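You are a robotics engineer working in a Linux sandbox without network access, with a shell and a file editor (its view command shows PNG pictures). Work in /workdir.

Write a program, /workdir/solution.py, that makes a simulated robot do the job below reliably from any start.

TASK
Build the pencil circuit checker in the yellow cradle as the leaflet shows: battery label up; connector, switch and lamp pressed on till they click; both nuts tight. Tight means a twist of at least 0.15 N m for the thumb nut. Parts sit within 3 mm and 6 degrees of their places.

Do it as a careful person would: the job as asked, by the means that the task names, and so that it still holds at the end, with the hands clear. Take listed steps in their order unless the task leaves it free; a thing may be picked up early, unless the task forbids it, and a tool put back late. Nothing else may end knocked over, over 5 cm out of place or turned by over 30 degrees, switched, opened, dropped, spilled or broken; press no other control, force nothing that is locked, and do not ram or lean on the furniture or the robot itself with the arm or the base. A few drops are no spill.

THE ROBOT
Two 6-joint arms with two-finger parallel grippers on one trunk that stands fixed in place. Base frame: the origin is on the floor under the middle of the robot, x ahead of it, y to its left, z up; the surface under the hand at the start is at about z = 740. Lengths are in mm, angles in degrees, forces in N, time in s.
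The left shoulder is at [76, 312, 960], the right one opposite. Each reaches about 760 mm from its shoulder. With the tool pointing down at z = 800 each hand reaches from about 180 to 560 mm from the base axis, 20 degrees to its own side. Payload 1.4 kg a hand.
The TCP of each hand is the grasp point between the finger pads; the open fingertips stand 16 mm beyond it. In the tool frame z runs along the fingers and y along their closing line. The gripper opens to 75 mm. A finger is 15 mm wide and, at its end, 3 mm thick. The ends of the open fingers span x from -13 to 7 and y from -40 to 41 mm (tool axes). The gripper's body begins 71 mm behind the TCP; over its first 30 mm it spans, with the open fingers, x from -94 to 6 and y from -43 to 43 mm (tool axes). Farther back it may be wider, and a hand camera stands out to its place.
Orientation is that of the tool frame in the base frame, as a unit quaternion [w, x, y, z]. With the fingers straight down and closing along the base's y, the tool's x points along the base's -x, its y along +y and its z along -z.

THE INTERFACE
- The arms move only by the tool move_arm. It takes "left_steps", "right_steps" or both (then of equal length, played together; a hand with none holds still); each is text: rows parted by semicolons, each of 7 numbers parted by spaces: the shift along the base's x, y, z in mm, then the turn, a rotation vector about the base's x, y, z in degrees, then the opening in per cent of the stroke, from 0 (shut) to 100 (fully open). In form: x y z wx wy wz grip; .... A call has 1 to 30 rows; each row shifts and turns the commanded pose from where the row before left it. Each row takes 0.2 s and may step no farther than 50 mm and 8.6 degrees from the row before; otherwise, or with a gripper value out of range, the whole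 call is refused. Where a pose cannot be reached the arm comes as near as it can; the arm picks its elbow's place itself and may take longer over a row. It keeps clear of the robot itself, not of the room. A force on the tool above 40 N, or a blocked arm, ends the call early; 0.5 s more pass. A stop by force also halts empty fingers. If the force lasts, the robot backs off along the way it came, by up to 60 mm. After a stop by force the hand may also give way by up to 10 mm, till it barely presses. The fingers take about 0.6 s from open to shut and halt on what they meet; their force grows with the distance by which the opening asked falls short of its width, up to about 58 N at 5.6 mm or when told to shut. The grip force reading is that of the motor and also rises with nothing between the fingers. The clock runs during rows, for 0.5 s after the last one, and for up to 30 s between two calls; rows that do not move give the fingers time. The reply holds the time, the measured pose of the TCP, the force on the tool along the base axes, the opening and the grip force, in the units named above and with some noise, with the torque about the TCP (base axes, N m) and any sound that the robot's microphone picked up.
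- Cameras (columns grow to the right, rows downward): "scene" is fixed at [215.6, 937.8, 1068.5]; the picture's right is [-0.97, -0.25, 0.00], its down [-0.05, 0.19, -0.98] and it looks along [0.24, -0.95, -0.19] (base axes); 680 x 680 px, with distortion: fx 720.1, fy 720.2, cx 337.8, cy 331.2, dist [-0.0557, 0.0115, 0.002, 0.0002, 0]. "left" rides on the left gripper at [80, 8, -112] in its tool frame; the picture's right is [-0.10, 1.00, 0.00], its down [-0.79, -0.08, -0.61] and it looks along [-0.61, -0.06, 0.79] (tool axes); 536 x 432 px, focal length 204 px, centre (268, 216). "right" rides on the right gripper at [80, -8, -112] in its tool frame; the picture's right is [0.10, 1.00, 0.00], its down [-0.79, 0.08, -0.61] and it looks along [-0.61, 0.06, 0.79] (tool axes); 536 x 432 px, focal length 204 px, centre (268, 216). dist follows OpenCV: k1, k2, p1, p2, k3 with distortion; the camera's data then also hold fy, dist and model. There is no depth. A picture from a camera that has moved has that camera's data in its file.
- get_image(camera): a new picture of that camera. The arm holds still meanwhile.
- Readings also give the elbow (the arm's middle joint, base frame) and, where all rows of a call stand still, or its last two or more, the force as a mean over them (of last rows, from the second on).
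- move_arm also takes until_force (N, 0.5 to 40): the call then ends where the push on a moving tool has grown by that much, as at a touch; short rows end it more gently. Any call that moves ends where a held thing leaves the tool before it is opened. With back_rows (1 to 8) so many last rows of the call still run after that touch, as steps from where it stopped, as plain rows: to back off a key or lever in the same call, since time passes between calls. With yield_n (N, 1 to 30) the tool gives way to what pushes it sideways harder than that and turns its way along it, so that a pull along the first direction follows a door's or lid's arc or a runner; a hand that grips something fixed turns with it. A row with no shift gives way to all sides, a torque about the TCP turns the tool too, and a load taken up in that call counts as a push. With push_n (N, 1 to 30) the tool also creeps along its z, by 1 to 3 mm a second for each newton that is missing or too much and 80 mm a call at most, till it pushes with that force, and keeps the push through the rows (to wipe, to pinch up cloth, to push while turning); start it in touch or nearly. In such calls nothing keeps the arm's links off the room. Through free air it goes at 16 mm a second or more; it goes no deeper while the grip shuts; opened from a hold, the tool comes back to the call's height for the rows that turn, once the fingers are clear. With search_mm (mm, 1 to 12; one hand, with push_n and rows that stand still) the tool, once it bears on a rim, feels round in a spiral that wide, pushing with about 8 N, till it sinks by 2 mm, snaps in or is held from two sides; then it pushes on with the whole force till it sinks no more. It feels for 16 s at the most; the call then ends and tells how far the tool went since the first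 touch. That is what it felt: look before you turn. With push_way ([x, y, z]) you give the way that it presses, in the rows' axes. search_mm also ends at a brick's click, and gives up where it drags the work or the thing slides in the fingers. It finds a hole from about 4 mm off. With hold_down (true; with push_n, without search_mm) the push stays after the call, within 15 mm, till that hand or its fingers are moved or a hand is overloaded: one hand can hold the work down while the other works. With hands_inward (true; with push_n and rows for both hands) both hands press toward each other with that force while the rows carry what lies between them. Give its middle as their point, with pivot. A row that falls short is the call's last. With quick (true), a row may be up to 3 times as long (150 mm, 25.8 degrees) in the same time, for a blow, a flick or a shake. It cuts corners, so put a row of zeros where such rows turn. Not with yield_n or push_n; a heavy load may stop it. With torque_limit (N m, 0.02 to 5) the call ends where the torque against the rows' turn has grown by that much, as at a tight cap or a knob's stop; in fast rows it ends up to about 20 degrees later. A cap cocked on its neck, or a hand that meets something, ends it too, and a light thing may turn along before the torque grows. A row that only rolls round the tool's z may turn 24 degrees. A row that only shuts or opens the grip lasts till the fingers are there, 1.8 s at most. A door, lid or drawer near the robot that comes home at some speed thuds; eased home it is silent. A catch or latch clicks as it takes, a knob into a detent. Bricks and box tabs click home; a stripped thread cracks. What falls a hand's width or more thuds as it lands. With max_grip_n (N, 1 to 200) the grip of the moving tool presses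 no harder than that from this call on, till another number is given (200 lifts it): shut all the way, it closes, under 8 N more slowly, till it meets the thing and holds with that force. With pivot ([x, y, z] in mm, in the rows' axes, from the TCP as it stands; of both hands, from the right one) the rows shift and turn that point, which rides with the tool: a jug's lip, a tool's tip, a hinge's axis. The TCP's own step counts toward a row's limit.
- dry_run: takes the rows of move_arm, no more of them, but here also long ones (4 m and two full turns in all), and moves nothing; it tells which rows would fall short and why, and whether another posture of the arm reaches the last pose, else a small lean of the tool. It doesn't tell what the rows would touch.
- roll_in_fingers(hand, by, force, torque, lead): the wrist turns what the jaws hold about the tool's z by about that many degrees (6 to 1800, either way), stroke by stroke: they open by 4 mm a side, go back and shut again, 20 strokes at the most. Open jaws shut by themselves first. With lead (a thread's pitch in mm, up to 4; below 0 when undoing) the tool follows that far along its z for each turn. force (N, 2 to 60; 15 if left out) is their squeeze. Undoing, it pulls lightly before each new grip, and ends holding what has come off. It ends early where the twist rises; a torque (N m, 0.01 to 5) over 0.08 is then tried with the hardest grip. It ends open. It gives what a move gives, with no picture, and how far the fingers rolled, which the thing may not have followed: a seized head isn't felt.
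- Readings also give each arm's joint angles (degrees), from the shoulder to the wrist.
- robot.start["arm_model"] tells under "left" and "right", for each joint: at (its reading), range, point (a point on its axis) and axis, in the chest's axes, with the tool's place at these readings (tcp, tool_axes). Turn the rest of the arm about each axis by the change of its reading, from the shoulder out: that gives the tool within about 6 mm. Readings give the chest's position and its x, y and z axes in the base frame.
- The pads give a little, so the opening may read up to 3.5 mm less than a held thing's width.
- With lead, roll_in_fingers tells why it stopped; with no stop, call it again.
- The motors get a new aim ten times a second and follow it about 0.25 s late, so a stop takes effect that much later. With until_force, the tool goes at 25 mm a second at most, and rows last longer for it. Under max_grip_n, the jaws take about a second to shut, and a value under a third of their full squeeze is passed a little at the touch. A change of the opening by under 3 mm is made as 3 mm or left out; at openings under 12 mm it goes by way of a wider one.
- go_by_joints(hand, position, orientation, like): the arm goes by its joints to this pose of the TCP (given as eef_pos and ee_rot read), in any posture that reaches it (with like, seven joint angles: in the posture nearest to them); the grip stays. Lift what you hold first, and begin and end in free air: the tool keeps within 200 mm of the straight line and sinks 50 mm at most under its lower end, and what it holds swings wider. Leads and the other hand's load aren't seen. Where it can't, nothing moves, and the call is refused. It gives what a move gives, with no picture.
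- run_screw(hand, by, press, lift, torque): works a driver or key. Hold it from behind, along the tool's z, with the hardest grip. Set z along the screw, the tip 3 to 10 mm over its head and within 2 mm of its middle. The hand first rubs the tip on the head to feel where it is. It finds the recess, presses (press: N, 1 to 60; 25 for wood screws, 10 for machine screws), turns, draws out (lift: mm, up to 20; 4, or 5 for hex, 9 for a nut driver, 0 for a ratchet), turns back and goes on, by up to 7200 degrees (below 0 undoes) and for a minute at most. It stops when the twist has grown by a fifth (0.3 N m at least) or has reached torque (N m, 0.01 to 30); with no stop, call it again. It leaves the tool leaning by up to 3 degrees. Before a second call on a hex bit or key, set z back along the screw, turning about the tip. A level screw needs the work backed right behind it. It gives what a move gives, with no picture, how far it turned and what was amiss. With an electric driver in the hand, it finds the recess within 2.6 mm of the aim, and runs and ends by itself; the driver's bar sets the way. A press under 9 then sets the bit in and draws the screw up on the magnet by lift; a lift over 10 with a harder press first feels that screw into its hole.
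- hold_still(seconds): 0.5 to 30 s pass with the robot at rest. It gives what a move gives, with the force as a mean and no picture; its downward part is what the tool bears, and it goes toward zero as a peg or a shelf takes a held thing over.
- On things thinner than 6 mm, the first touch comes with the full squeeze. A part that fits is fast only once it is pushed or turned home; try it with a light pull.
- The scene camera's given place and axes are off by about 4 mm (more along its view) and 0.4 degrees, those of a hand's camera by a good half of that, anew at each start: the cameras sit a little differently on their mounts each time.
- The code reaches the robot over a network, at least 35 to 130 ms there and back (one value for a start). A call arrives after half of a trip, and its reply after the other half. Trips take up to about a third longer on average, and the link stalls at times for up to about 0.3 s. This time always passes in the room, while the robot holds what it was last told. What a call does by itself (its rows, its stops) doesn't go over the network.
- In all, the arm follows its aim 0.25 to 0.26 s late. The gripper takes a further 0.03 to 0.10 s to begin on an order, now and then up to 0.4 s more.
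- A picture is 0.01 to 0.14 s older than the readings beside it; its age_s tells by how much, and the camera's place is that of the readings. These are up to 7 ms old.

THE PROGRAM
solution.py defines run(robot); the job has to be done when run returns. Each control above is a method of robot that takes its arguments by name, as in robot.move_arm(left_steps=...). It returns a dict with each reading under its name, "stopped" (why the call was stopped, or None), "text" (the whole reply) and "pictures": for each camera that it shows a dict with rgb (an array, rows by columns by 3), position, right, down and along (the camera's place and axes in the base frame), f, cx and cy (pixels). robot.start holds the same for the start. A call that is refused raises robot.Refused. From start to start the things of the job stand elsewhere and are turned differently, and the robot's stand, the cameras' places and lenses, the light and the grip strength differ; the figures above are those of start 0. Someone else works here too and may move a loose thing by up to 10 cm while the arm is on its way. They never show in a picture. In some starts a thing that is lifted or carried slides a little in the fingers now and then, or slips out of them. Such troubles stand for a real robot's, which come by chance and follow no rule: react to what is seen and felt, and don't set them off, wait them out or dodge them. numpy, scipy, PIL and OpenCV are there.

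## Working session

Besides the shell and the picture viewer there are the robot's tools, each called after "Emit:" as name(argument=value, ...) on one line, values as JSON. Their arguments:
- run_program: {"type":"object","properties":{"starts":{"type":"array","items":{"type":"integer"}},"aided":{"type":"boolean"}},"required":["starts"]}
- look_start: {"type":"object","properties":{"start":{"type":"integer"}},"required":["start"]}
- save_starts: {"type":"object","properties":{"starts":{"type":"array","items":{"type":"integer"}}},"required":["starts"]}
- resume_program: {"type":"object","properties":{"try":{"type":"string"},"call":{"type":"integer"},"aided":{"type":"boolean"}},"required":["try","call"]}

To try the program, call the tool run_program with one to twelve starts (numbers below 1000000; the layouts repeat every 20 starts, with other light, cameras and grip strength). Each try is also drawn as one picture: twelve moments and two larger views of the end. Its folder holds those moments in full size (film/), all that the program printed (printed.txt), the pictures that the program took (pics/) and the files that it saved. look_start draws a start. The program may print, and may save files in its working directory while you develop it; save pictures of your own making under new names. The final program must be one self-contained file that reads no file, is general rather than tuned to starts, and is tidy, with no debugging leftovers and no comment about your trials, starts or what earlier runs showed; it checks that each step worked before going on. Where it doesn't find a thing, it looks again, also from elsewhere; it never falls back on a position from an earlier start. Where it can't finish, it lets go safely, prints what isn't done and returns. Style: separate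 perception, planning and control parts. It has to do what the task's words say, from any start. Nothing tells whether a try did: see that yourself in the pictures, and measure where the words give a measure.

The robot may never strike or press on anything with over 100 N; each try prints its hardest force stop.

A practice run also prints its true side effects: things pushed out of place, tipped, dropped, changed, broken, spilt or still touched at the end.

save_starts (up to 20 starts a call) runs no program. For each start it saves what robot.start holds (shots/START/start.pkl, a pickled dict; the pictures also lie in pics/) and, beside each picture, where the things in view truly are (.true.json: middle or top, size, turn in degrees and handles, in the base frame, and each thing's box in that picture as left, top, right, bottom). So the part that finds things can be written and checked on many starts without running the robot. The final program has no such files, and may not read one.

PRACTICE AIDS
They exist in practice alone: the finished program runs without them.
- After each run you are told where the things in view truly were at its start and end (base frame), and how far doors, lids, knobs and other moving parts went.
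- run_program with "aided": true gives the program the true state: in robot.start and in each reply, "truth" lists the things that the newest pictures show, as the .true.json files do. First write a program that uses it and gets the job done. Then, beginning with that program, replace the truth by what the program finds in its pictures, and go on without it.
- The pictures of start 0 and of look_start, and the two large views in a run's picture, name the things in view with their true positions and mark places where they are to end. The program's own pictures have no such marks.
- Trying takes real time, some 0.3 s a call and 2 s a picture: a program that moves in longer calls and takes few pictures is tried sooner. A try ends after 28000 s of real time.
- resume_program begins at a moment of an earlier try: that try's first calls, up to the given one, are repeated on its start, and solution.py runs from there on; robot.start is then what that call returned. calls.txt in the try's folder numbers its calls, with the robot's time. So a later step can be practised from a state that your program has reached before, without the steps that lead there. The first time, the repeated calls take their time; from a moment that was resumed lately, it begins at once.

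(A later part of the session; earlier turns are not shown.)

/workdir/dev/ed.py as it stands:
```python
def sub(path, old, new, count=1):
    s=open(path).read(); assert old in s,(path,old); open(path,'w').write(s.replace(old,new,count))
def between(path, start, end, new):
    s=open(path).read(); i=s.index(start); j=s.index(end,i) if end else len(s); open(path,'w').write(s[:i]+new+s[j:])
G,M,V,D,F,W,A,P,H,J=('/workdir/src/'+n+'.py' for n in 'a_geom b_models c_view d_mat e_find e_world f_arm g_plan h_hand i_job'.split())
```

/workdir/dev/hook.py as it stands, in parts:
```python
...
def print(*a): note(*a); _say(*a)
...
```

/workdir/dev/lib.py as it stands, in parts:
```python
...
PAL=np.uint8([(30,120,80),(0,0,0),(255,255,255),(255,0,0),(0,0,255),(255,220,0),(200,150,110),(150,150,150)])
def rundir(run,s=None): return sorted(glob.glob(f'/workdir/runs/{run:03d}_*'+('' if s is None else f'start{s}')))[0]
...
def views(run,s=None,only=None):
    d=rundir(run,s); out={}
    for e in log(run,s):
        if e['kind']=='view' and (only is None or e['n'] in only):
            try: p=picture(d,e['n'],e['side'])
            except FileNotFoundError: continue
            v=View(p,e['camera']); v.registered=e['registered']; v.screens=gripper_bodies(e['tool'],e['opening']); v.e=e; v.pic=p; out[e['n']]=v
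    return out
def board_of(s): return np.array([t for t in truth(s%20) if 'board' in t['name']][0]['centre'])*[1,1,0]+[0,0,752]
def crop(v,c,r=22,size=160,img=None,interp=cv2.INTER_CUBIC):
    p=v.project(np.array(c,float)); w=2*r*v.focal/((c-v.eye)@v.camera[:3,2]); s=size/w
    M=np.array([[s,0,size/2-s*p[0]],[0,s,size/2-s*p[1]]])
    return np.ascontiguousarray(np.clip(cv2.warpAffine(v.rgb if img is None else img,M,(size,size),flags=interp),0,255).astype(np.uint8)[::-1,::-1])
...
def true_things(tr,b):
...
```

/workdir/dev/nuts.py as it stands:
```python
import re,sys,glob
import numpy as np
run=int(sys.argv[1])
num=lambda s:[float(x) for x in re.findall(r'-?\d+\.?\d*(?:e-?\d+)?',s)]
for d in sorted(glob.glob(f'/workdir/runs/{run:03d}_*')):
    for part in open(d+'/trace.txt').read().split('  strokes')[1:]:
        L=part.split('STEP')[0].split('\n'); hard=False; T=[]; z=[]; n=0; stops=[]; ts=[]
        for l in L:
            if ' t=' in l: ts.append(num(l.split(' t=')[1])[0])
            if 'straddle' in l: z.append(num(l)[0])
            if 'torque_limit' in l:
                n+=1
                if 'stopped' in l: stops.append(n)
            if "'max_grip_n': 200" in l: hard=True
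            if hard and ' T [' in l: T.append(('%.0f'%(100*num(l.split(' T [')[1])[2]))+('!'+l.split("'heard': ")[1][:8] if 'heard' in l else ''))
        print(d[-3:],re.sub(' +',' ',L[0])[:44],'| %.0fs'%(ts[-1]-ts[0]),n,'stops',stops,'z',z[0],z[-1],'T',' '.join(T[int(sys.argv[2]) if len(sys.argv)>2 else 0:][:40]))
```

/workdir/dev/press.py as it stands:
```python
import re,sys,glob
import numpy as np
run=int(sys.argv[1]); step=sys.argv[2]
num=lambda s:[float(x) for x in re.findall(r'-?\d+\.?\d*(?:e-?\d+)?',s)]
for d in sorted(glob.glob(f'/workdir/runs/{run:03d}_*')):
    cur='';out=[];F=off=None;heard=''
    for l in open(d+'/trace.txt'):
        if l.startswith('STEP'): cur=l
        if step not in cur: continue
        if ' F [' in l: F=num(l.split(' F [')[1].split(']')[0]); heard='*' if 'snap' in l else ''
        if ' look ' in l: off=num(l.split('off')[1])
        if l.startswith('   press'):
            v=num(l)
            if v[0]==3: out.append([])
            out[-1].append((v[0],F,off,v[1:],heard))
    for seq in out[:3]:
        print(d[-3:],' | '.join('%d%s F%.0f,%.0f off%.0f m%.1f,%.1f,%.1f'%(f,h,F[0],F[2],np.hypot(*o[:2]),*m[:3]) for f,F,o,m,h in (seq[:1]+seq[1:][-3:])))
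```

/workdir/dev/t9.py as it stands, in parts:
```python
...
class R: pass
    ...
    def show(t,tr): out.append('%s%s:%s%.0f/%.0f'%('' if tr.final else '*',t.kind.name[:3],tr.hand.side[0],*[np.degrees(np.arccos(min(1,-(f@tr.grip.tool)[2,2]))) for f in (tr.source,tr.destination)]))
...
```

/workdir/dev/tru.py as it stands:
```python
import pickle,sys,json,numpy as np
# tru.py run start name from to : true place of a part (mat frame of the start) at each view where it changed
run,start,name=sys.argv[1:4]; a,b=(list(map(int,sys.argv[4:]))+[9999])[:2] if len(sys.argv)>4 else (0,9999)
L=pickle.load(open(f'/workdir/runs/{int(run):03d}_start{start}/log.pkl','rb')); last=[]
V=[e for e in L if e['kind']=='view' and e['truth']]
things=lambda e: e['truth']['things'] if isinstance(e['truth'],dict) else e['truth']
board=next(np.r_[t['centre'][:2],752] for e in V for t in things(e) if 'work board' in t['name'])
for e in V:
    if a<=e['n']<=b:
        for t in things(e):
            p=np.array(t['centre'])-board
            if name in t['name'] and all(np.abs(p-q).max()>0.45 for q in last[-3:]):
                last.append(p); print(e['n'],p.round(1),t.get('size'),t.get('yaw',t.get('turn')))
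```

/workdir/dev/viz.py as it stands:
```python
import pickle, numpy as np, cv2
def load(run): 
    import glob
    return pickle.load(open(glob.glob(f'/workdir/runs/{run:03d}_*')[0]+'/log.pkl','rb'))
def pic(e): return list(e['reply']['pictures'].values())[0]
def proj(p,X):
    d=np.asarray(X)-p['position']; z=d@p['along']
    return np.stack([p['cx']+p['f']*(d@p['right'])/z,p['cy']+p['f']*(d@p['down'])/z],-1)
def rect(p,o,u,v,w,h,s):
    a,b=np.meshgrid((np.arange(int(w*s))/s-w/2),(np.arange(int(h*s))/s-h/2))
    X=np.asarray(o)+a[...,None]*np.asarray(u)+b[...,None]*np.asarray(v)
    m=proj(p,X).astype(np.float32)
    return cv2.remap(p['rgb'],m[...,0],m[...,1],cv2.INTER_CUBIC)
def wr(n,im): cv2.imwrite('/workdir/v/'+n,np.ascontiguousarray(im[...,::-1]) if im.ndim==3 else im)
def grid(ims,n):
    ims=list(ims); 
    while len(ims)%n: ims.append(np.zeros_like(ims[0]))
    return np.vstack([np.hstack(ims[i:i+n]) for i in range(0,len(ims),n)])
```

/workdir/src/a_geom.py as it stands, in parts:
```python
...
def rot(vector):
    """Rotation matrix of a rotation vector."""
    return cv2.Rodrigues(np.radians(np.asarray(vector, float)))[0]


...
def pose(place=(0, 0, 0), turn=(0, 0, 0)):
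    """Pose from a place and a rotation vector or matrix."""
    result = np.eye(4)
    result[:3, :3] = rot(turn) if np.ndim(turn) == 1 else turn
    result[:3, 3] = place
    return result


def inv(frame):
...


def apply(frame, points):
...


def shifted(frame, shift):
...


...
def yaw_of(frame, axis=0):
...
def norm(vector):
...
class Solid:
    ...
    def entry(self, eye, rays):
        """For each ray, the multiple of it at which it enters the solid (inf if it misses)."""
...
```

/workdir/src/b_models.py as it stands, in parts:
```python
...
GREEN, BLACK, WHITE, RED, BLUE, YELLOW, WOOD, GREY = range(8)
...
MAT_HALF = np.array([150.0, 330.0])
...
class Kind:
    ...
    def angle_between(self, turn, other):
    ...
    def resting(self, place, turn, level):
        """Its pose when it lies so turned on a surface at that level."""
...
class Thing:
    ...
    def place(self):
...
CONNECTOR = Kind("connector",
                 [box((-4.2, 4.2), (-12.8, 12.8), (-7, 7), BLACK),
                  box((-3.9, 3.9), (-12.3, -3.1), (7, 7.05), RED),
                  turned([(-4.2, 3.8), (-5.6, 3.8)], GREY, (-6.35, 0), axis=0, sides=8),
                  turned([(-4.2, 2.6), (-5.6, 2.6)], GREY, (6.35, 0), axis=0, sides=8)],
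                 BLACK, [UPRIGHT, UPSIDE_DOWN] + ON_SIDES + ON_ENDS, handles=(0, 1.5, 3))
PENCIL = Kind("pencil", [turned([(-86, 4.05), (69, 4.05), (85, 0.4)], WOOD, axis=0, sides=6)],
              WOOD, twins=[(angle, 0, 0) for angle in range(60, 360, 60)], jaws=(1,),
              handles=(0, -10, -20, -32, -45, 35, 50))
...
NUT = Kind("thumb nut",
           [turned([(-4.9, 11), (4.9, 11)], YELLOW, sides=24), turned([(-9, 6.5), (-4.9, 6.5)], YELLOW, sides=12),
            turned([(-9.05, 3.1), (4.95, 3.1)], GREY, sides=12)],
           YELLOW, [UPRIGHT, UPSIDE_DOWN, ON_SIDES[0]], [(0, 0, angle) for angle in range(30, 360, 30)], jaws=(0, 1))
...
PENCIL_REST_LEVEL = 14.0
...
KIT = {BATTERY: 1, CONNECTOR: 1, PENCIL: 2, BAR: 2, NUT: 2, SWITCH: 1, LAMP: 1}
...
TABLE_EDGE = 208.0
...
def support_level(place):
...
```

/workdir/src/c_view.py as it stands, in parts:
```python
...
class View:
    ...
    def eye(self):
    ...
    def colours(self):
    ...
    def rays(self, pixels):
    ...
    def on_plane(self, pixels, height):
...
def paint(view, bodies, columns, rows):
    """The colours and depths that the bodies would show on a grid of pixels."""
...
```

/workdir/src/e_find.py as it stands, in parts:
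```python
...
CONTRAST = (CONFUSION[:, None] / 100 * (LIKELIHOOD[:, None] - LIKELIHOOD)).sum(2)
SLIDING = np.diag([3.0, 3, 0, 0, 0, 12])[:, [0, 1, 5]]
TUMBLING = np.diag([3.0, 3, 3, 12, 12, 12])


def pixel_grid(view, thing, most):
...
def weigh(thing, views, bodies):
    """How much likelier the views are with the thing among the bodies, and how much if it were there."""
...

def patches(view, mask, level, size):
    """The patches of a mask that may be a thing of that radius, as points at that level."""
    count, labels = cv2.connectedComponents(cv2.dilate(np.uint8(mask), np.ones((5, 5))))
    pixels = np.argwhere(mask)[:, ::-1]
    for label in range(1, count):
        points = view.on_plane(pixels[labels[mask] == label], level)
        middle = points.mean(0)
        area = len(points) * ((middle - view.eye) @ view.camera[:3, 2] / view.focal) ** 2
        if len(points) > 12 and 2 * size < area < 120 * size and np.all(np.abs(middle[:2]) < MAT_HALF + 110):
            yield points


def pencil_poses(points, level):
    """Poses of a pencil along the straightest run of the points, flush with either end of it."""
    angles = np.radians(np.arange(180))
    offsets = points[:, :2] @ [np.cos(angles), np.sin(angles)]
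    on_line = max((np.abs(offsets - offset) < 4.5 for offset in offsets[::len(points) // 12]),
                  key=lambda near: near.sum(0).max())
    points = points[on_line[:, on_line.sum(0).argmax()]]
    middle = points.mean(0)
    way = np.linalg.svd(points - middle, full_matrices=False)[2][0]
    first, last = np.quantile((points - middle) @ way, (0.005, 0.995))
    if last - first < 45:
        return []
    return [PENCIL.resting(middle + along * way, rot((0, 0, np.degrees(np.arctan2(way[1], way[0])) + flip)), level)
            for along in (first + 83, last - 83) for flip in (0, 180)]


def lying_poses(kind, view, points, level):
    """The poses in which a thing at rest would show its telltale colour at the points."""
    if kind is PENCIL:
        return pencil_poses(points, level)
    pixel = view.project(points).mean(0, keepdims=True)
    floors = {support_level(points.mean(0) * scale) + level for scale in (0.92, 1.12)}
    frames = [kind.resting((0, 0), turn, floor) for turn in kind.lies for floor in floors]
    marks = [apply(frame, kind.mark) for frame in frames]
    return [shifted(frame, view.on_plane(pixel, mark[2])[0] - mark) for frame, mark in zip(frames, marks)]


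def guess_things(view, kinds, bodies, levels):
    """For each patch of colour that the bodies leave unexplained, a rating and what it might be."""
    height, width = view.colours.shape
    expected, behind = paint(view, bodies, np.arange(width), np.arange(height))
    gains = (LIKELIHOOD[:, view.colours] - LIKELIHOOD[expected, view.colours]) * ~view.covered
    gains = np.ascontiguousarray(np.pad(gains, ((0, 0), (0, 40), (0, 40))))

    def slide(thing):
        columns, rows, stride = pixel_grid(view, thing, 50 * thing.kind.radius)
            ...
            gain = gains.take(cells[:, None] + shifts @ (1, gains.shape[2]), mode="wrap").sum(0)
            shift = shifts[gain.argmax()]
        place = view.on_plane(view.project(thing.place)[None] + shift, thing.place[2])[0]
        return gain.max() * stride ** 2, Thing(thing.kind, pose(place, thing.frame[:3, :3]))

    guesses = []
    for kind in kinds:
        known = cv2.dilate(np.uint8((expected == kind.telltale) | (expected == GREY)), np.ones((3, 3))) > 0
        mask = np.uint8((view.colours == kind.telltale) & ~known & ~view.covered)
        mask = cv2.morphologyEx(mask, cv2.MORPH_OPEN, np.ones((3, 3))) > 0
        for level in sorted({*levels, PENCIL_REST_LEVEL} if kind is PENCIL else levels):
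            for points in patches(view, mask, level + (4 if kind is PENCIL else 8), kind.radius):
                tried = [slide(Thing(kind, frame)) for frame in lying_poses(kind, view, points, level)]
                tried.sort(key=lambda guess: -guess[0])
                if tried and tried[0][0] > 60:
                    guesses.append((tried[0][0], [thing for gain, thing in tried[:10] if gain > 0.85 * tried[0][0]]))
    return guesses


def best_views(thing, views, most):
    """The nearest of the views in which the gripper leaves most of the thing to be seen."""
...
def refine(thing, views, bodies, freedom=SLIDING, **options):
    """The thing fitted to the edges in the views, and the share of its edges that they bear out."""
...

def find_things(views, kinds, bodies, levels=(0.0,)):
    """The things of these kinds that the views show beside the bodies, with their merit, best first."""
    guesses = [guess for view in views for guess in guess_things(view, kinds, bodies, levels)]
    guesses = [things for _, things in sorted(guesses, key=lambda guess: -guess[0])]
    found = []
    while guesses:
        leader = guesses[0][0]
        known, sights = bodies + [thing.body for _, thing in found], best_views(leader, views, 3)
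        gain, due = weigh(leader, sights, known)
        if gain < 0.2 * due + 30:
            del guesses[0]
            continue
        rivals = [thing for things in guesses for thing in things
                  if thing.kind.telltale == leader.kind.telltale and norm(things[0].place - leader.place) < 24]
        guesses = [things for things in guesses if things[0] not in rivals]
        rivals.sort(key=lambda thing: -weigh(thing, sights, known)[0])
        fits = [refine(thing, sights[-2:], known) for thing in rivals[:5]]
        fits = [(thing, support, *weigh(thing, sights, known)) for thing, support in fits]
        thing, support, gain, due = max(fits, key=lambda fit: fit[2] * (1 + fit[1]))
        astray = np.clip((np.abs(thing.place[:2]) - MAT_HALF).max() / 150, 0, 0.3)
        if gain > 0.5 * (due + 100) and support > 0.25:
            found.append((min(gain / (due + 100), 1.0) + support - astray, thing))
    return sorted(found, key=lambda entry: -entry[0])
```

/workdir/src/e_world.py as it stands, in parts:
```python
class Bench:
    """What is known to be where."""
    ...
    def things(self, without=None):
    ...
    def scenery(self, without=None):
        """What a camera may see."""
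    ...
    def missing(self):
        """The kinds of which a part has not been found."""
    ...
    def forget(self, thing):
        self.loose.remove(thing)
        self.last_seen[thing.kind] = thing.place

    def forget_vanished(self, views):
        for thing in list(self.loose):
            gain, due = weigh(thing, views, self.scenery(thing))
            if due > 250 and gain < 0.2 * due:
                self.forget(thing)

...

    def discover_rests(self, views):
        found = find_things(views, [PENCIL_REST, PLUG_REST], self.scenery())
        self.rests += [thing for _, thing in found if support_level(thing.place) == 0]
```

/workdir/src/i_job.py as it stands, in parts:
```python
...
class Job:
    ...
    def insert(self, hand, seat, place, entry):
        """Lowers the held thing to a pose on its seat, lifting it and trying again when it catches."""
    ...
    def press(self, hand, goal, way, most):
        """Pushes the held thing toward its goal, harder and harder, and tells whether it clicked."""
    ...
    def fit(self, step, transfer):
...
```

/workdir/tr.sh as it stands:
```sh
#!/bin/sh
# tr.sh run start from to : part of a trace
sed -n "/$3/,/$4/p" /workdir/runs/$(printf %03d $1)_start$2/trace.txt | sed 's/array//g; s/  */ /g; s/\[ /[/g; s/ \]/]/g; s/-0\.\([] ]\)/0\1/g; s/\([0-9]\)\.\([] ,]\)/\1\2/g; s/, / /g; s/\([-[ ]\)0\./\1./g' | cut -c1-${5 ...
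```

```bash
cd /workdir
grep -h "FITTED.*pencil" runs/016_*/trace.txt | sed 's/  */ /g' | cut -c8-60 | tr '\n' ';'; ./tr.sh 16 116 "STEP left pencil" "FITTED" 170 | grep "plan\|gripped\|lowered\|CAUGHT"; python3 dev/tru.py 16 116 pencil 150 | cut -d']' -f1 | tr -s ' ' | tail -7 | tr '\n' ';'; python3 -c "
import json
d=json.load(open('shots/0/pics/000_right.true.json')); print(d.keys()); print([ (k,str(v)[:300]) for k,v in d.items() if k!='things'])"; grep -o -i "place[^,]*" start0/pics/000_right.json | head -3
```

```text
 right pencil [-0.3 0.25 0. 0. 0. 0.25] 0.57 1.13; left pencil [-0.09 0.34 0. 0. 0. 0.16] 0.64 1.06; right pencil [-0.84 -0.22 0. 0. 0. 0. ] 0.60 1.08; left pencil [-0.43 1.48 0. 0. 0. 0.04] 0.28 0.57; right pencil [-0.04 0.15 0. 0. 0. 0.07] 0.69 1.13; left pencil [-0.13 0.4 0. 0. 0. 0.02] 0.72 1.10; right pencil [-0.21 -0.41 0. 0. 0. -0.06] 0.67 1.05; left pencil [ 0.12 -0.11 0. 0. 0. -0.04] 0.75 1.07; right pencil [-0.31 0.08 0. 0. 0. 0.17] 0.70 1.06; left pencil [-0.9 -0.27 0. 0. 0. -0.16] 0.58 0.97; right pencil [-0.22 -0.04 0. 0. 0. 0.18] 0.40 1.07; left pencil [-0.05 -0.07 0. 0. 0. 0.14] 0.44 1.14; plan pencil True 18.0 ('right' 'open 21/8' ([-1.66 0  12.59]) 'pick z,x' ([.13 0  -.99]) ([-.99 0  -.13]) 'put' ([30.48 23.15 19]) ([0 0 1]) ([.13 0  -.99]) ([-.99 0  -.
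 gripped [-.68 .01 -1.47 -.07 -.33 -.97] .17 moved [.35 .78 .97]
 lowered 4.0 [.57 .25 -.49 -.35 -.44 -.14] 1.2
 lowered -1.0 [-.51 .57 -2.01 -.29 -.94 -.15] 3.4
 CAUGHT at 2.4
 lowered 2.0 [.35 -.24 .5 -.04 -.2 -.02] -.2
 lowered -1.0 [.11 -.35 -1.84 -.09 -.04 -.02] 1.9
480 [ 31. -22. 19.;547 [33. 22. 19.;547 [ 30. -24. 19.;573 [32. 22. 19.;613 [ 30. -23. 19.;615 [33. 22. 19.;615 [ 30. -24. 19.;dict_keys(['time_s', 'things'])
[('time_s', '0.0')]
```

```bash
cd /workdir; python3 dev/tru.py 16 116 pencil 150 | cut -d']' -f1 | tr -s ' ' | grep " 2[0-9]\. 19" | tr '\n' ';' | cut -c1-400; echo; grep -A1 "^STEP" runs/016_start116/trace.txt >/dev/null; awk '/^STEP/{s=$0;f=1} /^  #/{if(f){printf "%s %s; ",s,$1;f=0}}' runs/016_start116/trace.txt; echo; ./tr.sh 16 109 "STEP left pencil" "FITTED" 120 | grep "gripped\|lowered\|CAUGHT\| g1[0-9] "; python3 dev/tru.py 16 109 pencil 200 260 | cut -d']' -f1 | tr -s ' ' | grep " 2[0-9]\. " | tr '\n' ';' | cut -c1-400
```

```text
195 [32. 23. 19.;208 [31. 24. 19.;211 [31. 23. 19.;372 [32. 22. 19.;402 [33. 23. 19.;418 [32. 22. 19.;421 [32. 23. 19.;433 [32. 22. 19.;443 [33. 23. 19.;448 [32. 22. 19.;460 [33. 22. 19.;465 [32. 22. 19.;480 [32. 24. 19.;547 [33. 22. 19.;573 [32. 22. 19.;615 [33. 22. 19.;

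STEP battery #35; STEP connector #62; STEP right pencil #147; STEP left pencil #172; STEP far clamp bar #212; STEP near clamp bar #247; STEP far thumb nut #274; STEP near thumb nut #401; STEP switch #546; STEP lamp #581; 
 gripped [1.05 .79 -.65 -.3 -.11 .7] .26 moved [-.17 -.31 -.77]
 lowered 4.0 [2.03 .22 -.84 .23 -2.82 .02] 5.1
 CAUGHT at 9.1
 lowered 7.4 [-.37 -.85 1.15 .01 -.47 .32] -.4
 lowered 3.2 [-.37 -1.31 .6 .12 -.41 .26] .0
 lowered -1.0 [-.33 -1.01 -2.28 .17 -.43 .43] 2.9
 #208 t=315/659 l 4 [0 0 0 0 0 0] g12 F [.66 .19 2.08] T [-.01 .04 .01] w 11.6 .0 
 #209 t=317/661 l 5 [-.9 .9 31.4 0 .1 -.7] g12 F [.5 -.3 -.2] T [-.03 .0 .01] w 11.6 .1 
201 [29. 22. 29.;203 [29. 23. 24.;205 [29. 24. 20.;207 [29. 23. 19.;
```

```bash
cd /workdir && export OMP_NUM_THREADS=1 && cat > /tmp/a.py <<'E'
exec(open('/workdir/dev/lib.py').read())
note=print
V=list(views(16,115,only=range(0,36)).values()); b=Bench(); b.base=pose(-board_of(115))
up=Thing(NUT,pose((-34.1,-158.1,9.05))); side=Thing(NUT,pose((-35.97,-158.57,11),rot((0,0,-88))@rot((90,0,0))))
S=best_views(up,V,3); print([(v.eye-up.place).round() for v in S])
for t in (up,side):
    f,s=refine(t,S[-2:],b.scenery()); print(f.place,s,[np.round(weigh(f,[v],b.scenery())) for v in S])
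for v in S:
    for g,th in guess_things(v,[NUT],b.scenery(),(0,)):
        if norm(th[0].place-up.place)<25: print(g,[round(t.frame[2,2]) for t in th])
E
python3 /tmp/a.py; cat dev/t8.py
```

```text
[array([-140., -118.,  189.]), array([-133.,   99.,  188.]), array([-141.,  -14.,  193.])]
[ -35.58 -159.1     9.05] 0.5220343131121568 [array([1767., 1671.]), array([3131., 2938.]), array([1647., 1543.])]
[ -35.87 -158.51   11.  ] 0.31763151258095673 [array([1744., 1562.]), array([3126., 2762.]), array([1649., 1450.])]
1832.0747 [1, 1, 0, 0, 0, 0, 0, 0, 0, 0]
3312.9744 [0, 0, 0, 0, 0, 1, 1, 0, 0, 0]
1718.9365 [1, 1, -1, -1, 0, 0, 0, 0, 0, 0]
exec(open('dev/lib.py').read())
cv2.setNumThreads(1)
PARTS=[BATTERY,CONNECTOR,PENCIL,BAR,NUT,SWITCH,LAMP]
for run,s in SETS[int(sys.argv[1])::2]:
    allv=views(run,s); b=board_of(s)
    vs=[[v for n,v in allv.items() if n>4 and v.e['side']==sd][:k] for sd,k in (('left',3),('right',3))]; vs=vs[0]+vs[1]
    bodies=[(CRADLE+JIG+BOARD,pose()),(TABLE+TORSO,pose(-b))]
    t0=time.time(); f=find_things(vs,PARTS,bodies); t1=time.time()
    f+=find_things(vs,[PENCIL_REST,PLUG_REST],bodies+[t.body for _,t in f])
    print('start',s,'time %.1f %.1f'%(t1-t0,time.time()-t1))
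    tr=true_things(list({(t['name'],tuple(t['centre'])):t for v in vs for t in v.e['truth']}.values()),b)
    good=[]
    for m,t in f:
        e=[(norm(fr[:3,3]-t.place),t.kind.angle_between(fr,t.frame)*(k is not NUT),i) for i,(k,fr) in enumerate(tr) if k is t.kind]
        if e and min(e)[0]<2.5 and min(e)[1]<5: good.append('%s %.2f'%(t.kind.name[:7],m)); tr.pop(min(e)[2])
        elif 'rest' in t.kind.name: good+=[t.kind.name[:2]+'%.1f'%m]*(support_level(t.place)==0)
        else: print('   ?',t.kind.name,'%.2f'%m,t.place,t.frame[2,:3],'%.0f'%yaw_of(t.frame),np.array(min(e)[:2]) if e else '')
    print('  ',', '.join(good)); print('   missed',[(k.name,fr[:3,3]) for k,fr in tr])
```

```bash
cd /workdir && cp -r src dev/src_run16 && python3 - <<'E'
import sys; sys.path.insert(0,'dev')
from ed import *
between(F,'def patches(','def pencil_poses','''def patches(view, mask, size):
    """The pixels of each patch of a mask that may be a thing of that radius on or beside the board."""
    count, labels = cv2.connectedComponents(cv2.dilate(np.uint8(mask), np.ones((5, 5))))
    all_pixels = np.argwhere(mask)[:, ::-1]
    for label in range(1, count):
        pixels = all_pixels[labels[mask] == label]
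        middle = view.on_plane(pixels, 8).mean(0)
        area = len(pixels) * ((middle - view.eye) @ view.camera[:3, 2] / view.focal) ** 2
        if len(pixels) > 12 and 2 * size < area < 120 * size and np.all(np.abs(middle[:2]) < MAT_HALF + 110):
            yield pixels


''')
between(F,'def lying_poses(','def guess_things','''def lying_poses(kind, view, pixels, ledge):
    """The poses, at rest on the ground or on a ledge, in which a thing shows its telltale colour at the pixels."""
    middle = pixels.mean(0, keepdims=True)
    levels = {support_level(view.on_plane(middle, 8)[0] * scale) for scale in (0.92, 1.12)}
    levels |= {ledge} if ledge > 3 else set()
    if kind is PENCIL:
        return [frame for level in levels | {PENCIL_REST_LEVEL}
                for frame in pencil_poses(view.on_plane(pixels, level + 4), level)]
    frames = [kind.resting((0, 0), turn, level) for turn in kind.lies for level in levels]
    marks = [apply(frame, kind.mark) for frame in frames]
    return [shifted(frame, view.on_plane(middle, mark[2])[0] - mark) for frame, mark in zip(frames, marks)]


def assorted(things, most):
    """The first few of the things for each kind, way up and level."""
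    counts = collections.Counter()
    for thing in things:
        sort = thing.kind, *np.round(thing.frame[2] / (1, 1, 1, 4))
        counts[sort] += 1
        if counts[sort] <= most:
            yield thing


''')
sub(F,'def guess_things(view, kinds, bodies, levels):','def guess_things(view, kinds, bodies):')
between(F,'        for level in sorted({*levels','    return guesses','''        for pixels in patches(view, mask, kind.radius):
            backdrop = view.eye[2] + view.rays(pixels)[:, 2] * np.minimum(behind[pixels[:, 1], pixels[:, 0]], 2000)
            ledge = min(round(np.quantile(backdrop, 0.8)), 32)
            tried = [slide(Thing(kind, frame)) for frame in lying_poses(kind, view, pixels, ledge)]
            tried.sort(key=lambda guess: -guess[0])
            if tried and tried[0][0] > 60:
                likely = (thing for gain, thing in tried if gain > 0.8 * tried[0][0])
                guesses.append((tried[0][0], list(assorted(likely, 4))[:16]))
''')
between(F,'def find_things(',None,'''def find_things(views, kinds, bodies, leaning=False):
    """The things of these kinds that the views show beside the bodies, with their merit, best first.

    leaning: whether to reckon with things that lie askew on others.
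    """
    guesses = [guess for view in views for guess in guess_things(view, kinds, bodies)]
    guesses = [things for _, things in sorted(guesses, key=lambda guess: -guess[0])]
    found = []
    while guesses:
        leader = guesses[0][0]
        known, sights = bodies + [thing.body for _, thing in found], best_views(leader, views, 3)
        gain, due = weigh(leader, sights, known)
        if gain < (-0.2 if leaning else 0.2) * due + 30:
            del guesses[0]
            continue
        rivals = [thing for things in guesses for thing in things
                  if thing.kind.telltale == leader.kind.telltale and norm(things[0].place - leader.place) < 24]
        guesses = [things for things in guesses if things[0] not in rivals]
        rivals.sort(key=lambda thing: -weigh(thing, sights, known)[0])
        fits = [refine(thing, sights[-2 - leaning:], known) for thing in list(assorted(rivals, 2))[:7]]
        if leaning:
            askew = [refine(thing, sights, known, TUMBLING, reaches=(7, 6, 5, 4, 3, 2, 1.5)) for thing, _ in fits[:5]]
            fits += [(thing, support - LEANING_DOUBT) for thing, support in askew]
        fits = [(thing, support, *weigh(thing, sights, known)) for thing, support in fits]
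        thing, support, gain, due = max(fits, key=lambda fit: fit[2] * (1 + fit[1]))
        astray = np.clip((np.abs(thing.place[:2]) - MAT_HALF).max() / 150, 0, 0.3)
        if gain > 0.5 * (due + 100) and support > 0.25:
            found.append((min(gain / (due + 100), 1.0) + support - astray, thing))
    return sorted(found, key=lambda entry: -entry[0])
''')
sub(F,'''TUMBLING = np.diag([3.0, 3, 3, 12, 12, 12])
''','''TUMBLING = np.diag([3.0, 3, 3, 12, 12, 12])
LEANING_DOUBT = 0.12    # the support by which a leaning pose has to beat a level one
''')
between(W,'    def forget_vanished','    def discover_rests','''    def vanished(self, things, views):
        """Those of the things that should show in the views but do not."""
        weights = [(thing, *weigh(thing, views, self.scenery(thing))) for thing in things]
        note('   weights', *['%s %.2f/%.0f' % (thing.kind.name[:3], gain / (due + 1), due) for thing, gain, due in weights])  #D
        return [thing for thing, gain, due in weights if due > 250 and gain < 0.1 * due]

    def discover(self, views, least_merit, leaning=False):
        """Drops the loose parts that the views show to be gone, and adds the missing ones that they show."""
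        for thing in self.vanished(self.loose, views):
            self.forget(thing)
        for merit, thing in find_things(views, self.missing(), self.scenery(), leaning):
            note('   found', thing.kind.name, '%.2f' % merit, thing.place, thing.frame[2, :3], '%.0f' % yaw_of(thing.frame))  #D
            on_table = apply(inv(self.base), thing.place)[0] > TABLE_EDGE - 8
            if merit > least_merit and on_table and thing.kind in self.missing():
                self.loose.append(thing)

''')
sub(W,'''        self.loose.remove(thing)
''','''        (self.loose if thing in self.loose else self.fitted).remove(thing)
''')
E
cat > dev/t10.py <<'E'
# survey finder test on the first views of full runs: t10.py run starts...
exec(open('/workdir/dev/lib.py').read())
cv2.setNumThreads(1); note=lambda *a:None
run=int(sys.argv[1])
for s in map(int,sys.argv[2:]):
    n1=int(open(rundir(run,s)+'/trace.txt').read().split('STEP battery')[1].split('#')[1].split()[0])
    vs=list(views(run,s,only=range(n1)).values()); b=board_of(s); B=Bench(); B.base=pose(-b)
    t0=time.time(); f=find_things(vs,list(KIT),B.scenery()); t1=time.time()
    tr=true_things(list({(t['name'],tuple(t['centre'])):t for v in vs for t in v.e['truth']}.values()),b); good=[]; odd=[]
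    for m,t in f:
        e=[(norm(fr[:3,3]-t.place),t.kind.angle_between(fr,t.frame)*(k not in (NUT,PENCIL)),i) for i,(k,fr) in enumerate(tr) if k is t.kind]
        if e and min(e)[0]<2.5 and min(e)[1]<5 and t.frame[2,2]>.9: good.append('%s%.2f'%(t.kind.name[:2],m)); tr.pop(min(e)[2])
        elif m>.9: odd.append('?%s %.2f %s %s'%(t.kind.name,m,t.place.round(),t.frame[2,:3]))
    print(s,'%.0fs'%(t1-t0),' '.join(good[-3:]),*odd,'missed',[(k.name,fr[:3,3].tolist()) for k,fr in tr])
E
export OMP_NUM_THREADS=1; (python3 dev/t10.py 16 100 101 102 103 107 109 & python3 dev/t10.py 16 110 112 115 116 117 119; wait) 2>&1 | tail -14
```

```text
110 18s sw1.44 co1.26 cl1.26 missed []
112 21s ba1.55 sw1.28 co1.28 ?battery 1.30 [-149. -289.   13.] [ 0. -1.  0.] ?lamp 1.27 [ 146. -243.   14.] [0. 0. 1.] missed [('lamp', [146.0, -243.0, 14.0])]
115 17s cl1.55 th1.53 co1.28 ?switch 1.20 [   4. -357.   -4.] [0. 1. 0.] missed [('clamp bar', [-106.0, -99.0, 4.5])]
116 14s ba1.41 cl1.26 co1.11 ?pencil 1.55 [-10. 125.  18.] [0. 0. 1.] missed [('pencil', [-2.0, 125.0, 17.507402885326975])]
117 13s cl1.41 ba1.27 co1.05 missed []
119 14s ba1.54 sw1.54 co1.26 missed []
100 17s pe1.50 sw1.47 co1.26 ?battery 1.07 [-223. -108.    1.] [0. 1. 0.] ?pencil 0.99 [  1. 393.  -8.] [0. 0. 1.] missed []
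101 13s co1.26 cl1.26 sw1.17 missed []
102 18s pe1.54 ba1.50 co1.27 missed []
103 19s cl1.59 la1.51 co1.30 ?pencil 1.71 [-15. 175.  18.] [0. 0. 1.] ?battery 1.29 [-228.  -66.   -3.] [ 0.  0. -1.] ?switch 1.00 [ 170. -258.   -2.] [-1.  0.  0.] missed [('pencil', [-2.0, 175.0, 17.507402885326975])]
107 17s ba1.56 cl1.34 co1.27 missed []
109 14s pe1.49 ba1.47 co1.08 ?clamp bar 1.45 [-168.   39.   -5.] [0. 1. 0.] ?pencil 1.06 [-32. 387.  -8.] [0. 0. 1.] missed []
```

```bash
cd /workdir && export OMP_NUM_THREADS=1 && grep -c "found clamp" runs/016_start115/trace.txt; grep -n "found clamp\|STEP battery" runs/016_start115/trace.txt | cut -c1-70; cat > /tmp/a.py <<'E'
exec(open('/workdir/dev/lib.py').read())
ims=[[],[],[]]; t=Thing(CONNECTOR,pose((-50,255.1,7))); B=Bench(); B.base=pose((-400,0,-752))
for s in (117,109,116,110):
    V=[v for v in views(16,s,only=range(0,72)).values() if not v.e['held'] and v.e['opening']>35]
    for v in (best_views(t,V[:12],1)[0],best_views(t,V,2)[0]):
        h,w=v.colours.shape; e,_=paint(v,B.scenery()+[t.body],np.arange(w),np.arange(h))
        for k,im in enumerate((None,PAL[v.colours],PAL[e])): ims[k].append(crop(v,t.place,20,120,im,cv2.INTER_NEAREST))
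wr('a.png',grid(sum(ims,[]),8))
E
python3 /tmp/a.py
```

```text
2
38:   found clamp bar 1.55 [122.07 -45.01   4.5 ] [0. 0. 1.] 29
43:STEP battery
451:   found clamp bar 1.32 [-105.37  -98.73    4.5 ] [0. 0. 1.] 101
```

View /workdir/v/a.png

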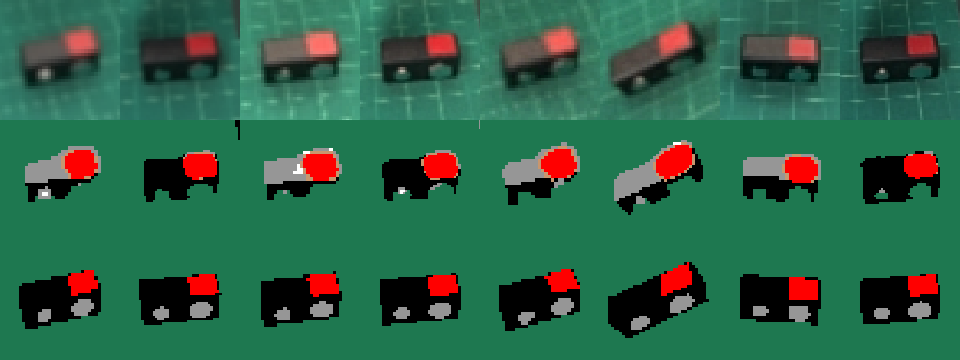

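```bash
cd /workdir && python3 - <<'E'
import sys; sys.path.insert(0,'dev')
from ed import *
sub(F,'''.sum(2)

SLIDING''','''.sum(2)
CONTRAST[GREY] = 0

SLIDING''')
sub(F,'''        mask = np.uint8((view.colours == kind.telltale) & ~known & ~view.covered)
''','''        sheen = (kind.telltale == BLACK) & (view.colours == GREY) & (expected == GREEN)
        mask = np.uint8(((view.colours == kind.telltale) | sheen) & ~known & ~view.covered)
''')
sub(F,'''            ledge = min(round(np.quantile(backdrop, 0.8)), 32)
''','''            ledge = round(np.quantile(backdrop, 0.8)) if leaning else 0
''')
sub(F,'if ledge > 3 else','if 3 < ledge < 46 else')
sub(F,'def guess_things(view, kinds, bodies):','def guess_things(view, kinds, bodies, leaning):')
sub(F,'guess_things(view, kinds, bodies)]','guess_things(view, kinds, bodies, leaning)]')
between(F,'def assorted(','def guess_things','''def assorted(things, first):
    """The first so many of the things, and of the others the first two of each kind, way up and level."""
    counts = collections.Counter()
    for rank, thing in enumerate(things):
        sort = thing.kind, *np.round(thing.frame[2] / (1, 1, 1, 4))
        counts[sort] += 1
        if rank < first or counts[sort] <= 2:
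            yield thing


''')
sub(F,'list(assorted(likely, 4))[:16]','list(assorted(likely, 8))[:18]')
sub(F,'''        fits = [refine(thing, sights[-2 - leaning:], known) for thing in list(assorted(rivals, 2))[:7]]
''','''        fits = [refine(lengthwise(thing, sights, known), sights[-2 - leaning:], known)
                for thing in list(assorted(rivals, 4))[:8]]
''')
sub(F,'''def find_things(''','''def lengthwise(thing, views, bodies):
    """A pencil slid along itself to where it fits best, as its edges hardly tell that; any other thing as it is."""
    if thing.kind is not PENCIL:
        return thing
    tried = [Thing(PENCIL, thing.frame @ pose((shift, 0, 0))) for shift in (0, -4, 4, -8, 8, -12, 12, -17, 17)]
    return max(tried, key=lambda pencil: weigh(pencil, views, bodies)[0])


def find_things(''')
E
export OMP_NUM_THREADS=1; (python3 dev/t10.py 16 100 101 102 103 107 109 & python3 dev/t10.py 16 110 112 115 116 117 119; wait) 2>&1 | tail -14
```

```text
110 16s sw1.43 co1.34 cl1.26 missed []
112 18s ba1.54 co1.34 sw1.29 ?battery 1.30 [-149. -289.   13.] [ 0. -1.  0.] ?lamp 1.28 [ 146. -243.   14.] [0. 0. 1.] missed [('lamp', [146.0, -243.0, 14.0])]
115 18s ba1.56 th1.53 co1.36 ?switch 1.21 [   4. -357.   -4.] [0. 1. 0.] missed [('clamp bar', [-106.0, -99.0, 4.5])]
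116 15s ba1.40 cl1.26 co1.19 missed []
117 13s cl1.43 ba1.30 co1.11 missed []
119 17s ba1.55 sw1.54 co1.34 missed []
100 18s ba1.50 sw1.47 co1.34 ?battery 1.07 [-223. -108.    1.] [0. 1. 0.] ?pencil 1.02 [-16. 392.  -8.] [0. 0. 1.] missed []
101 14s co1.35 cl1.27 sw1.17 missed []
102 19s pe1.54 ba1.50 co1.35 missed []
103 19s cl1.59 la1.51 co1.38 ?battery 1.29 [-228.  -66.   -3.] [ 0.  0. -1.] ?switch 1.15 [ 169. -258.   -2.] [-1.  0.  0.] missed []
107 16s ba1.56 cl1.35 co1.34 missed []
109 15s sw1.49 ba1.47 co1.15 ?clamp bar 1.46 [-168.   39.   -5.] [0. 1. 0.] ?pencil 1.03 [-48. 387.  -8.] [0. 0. 1.] missed []
```

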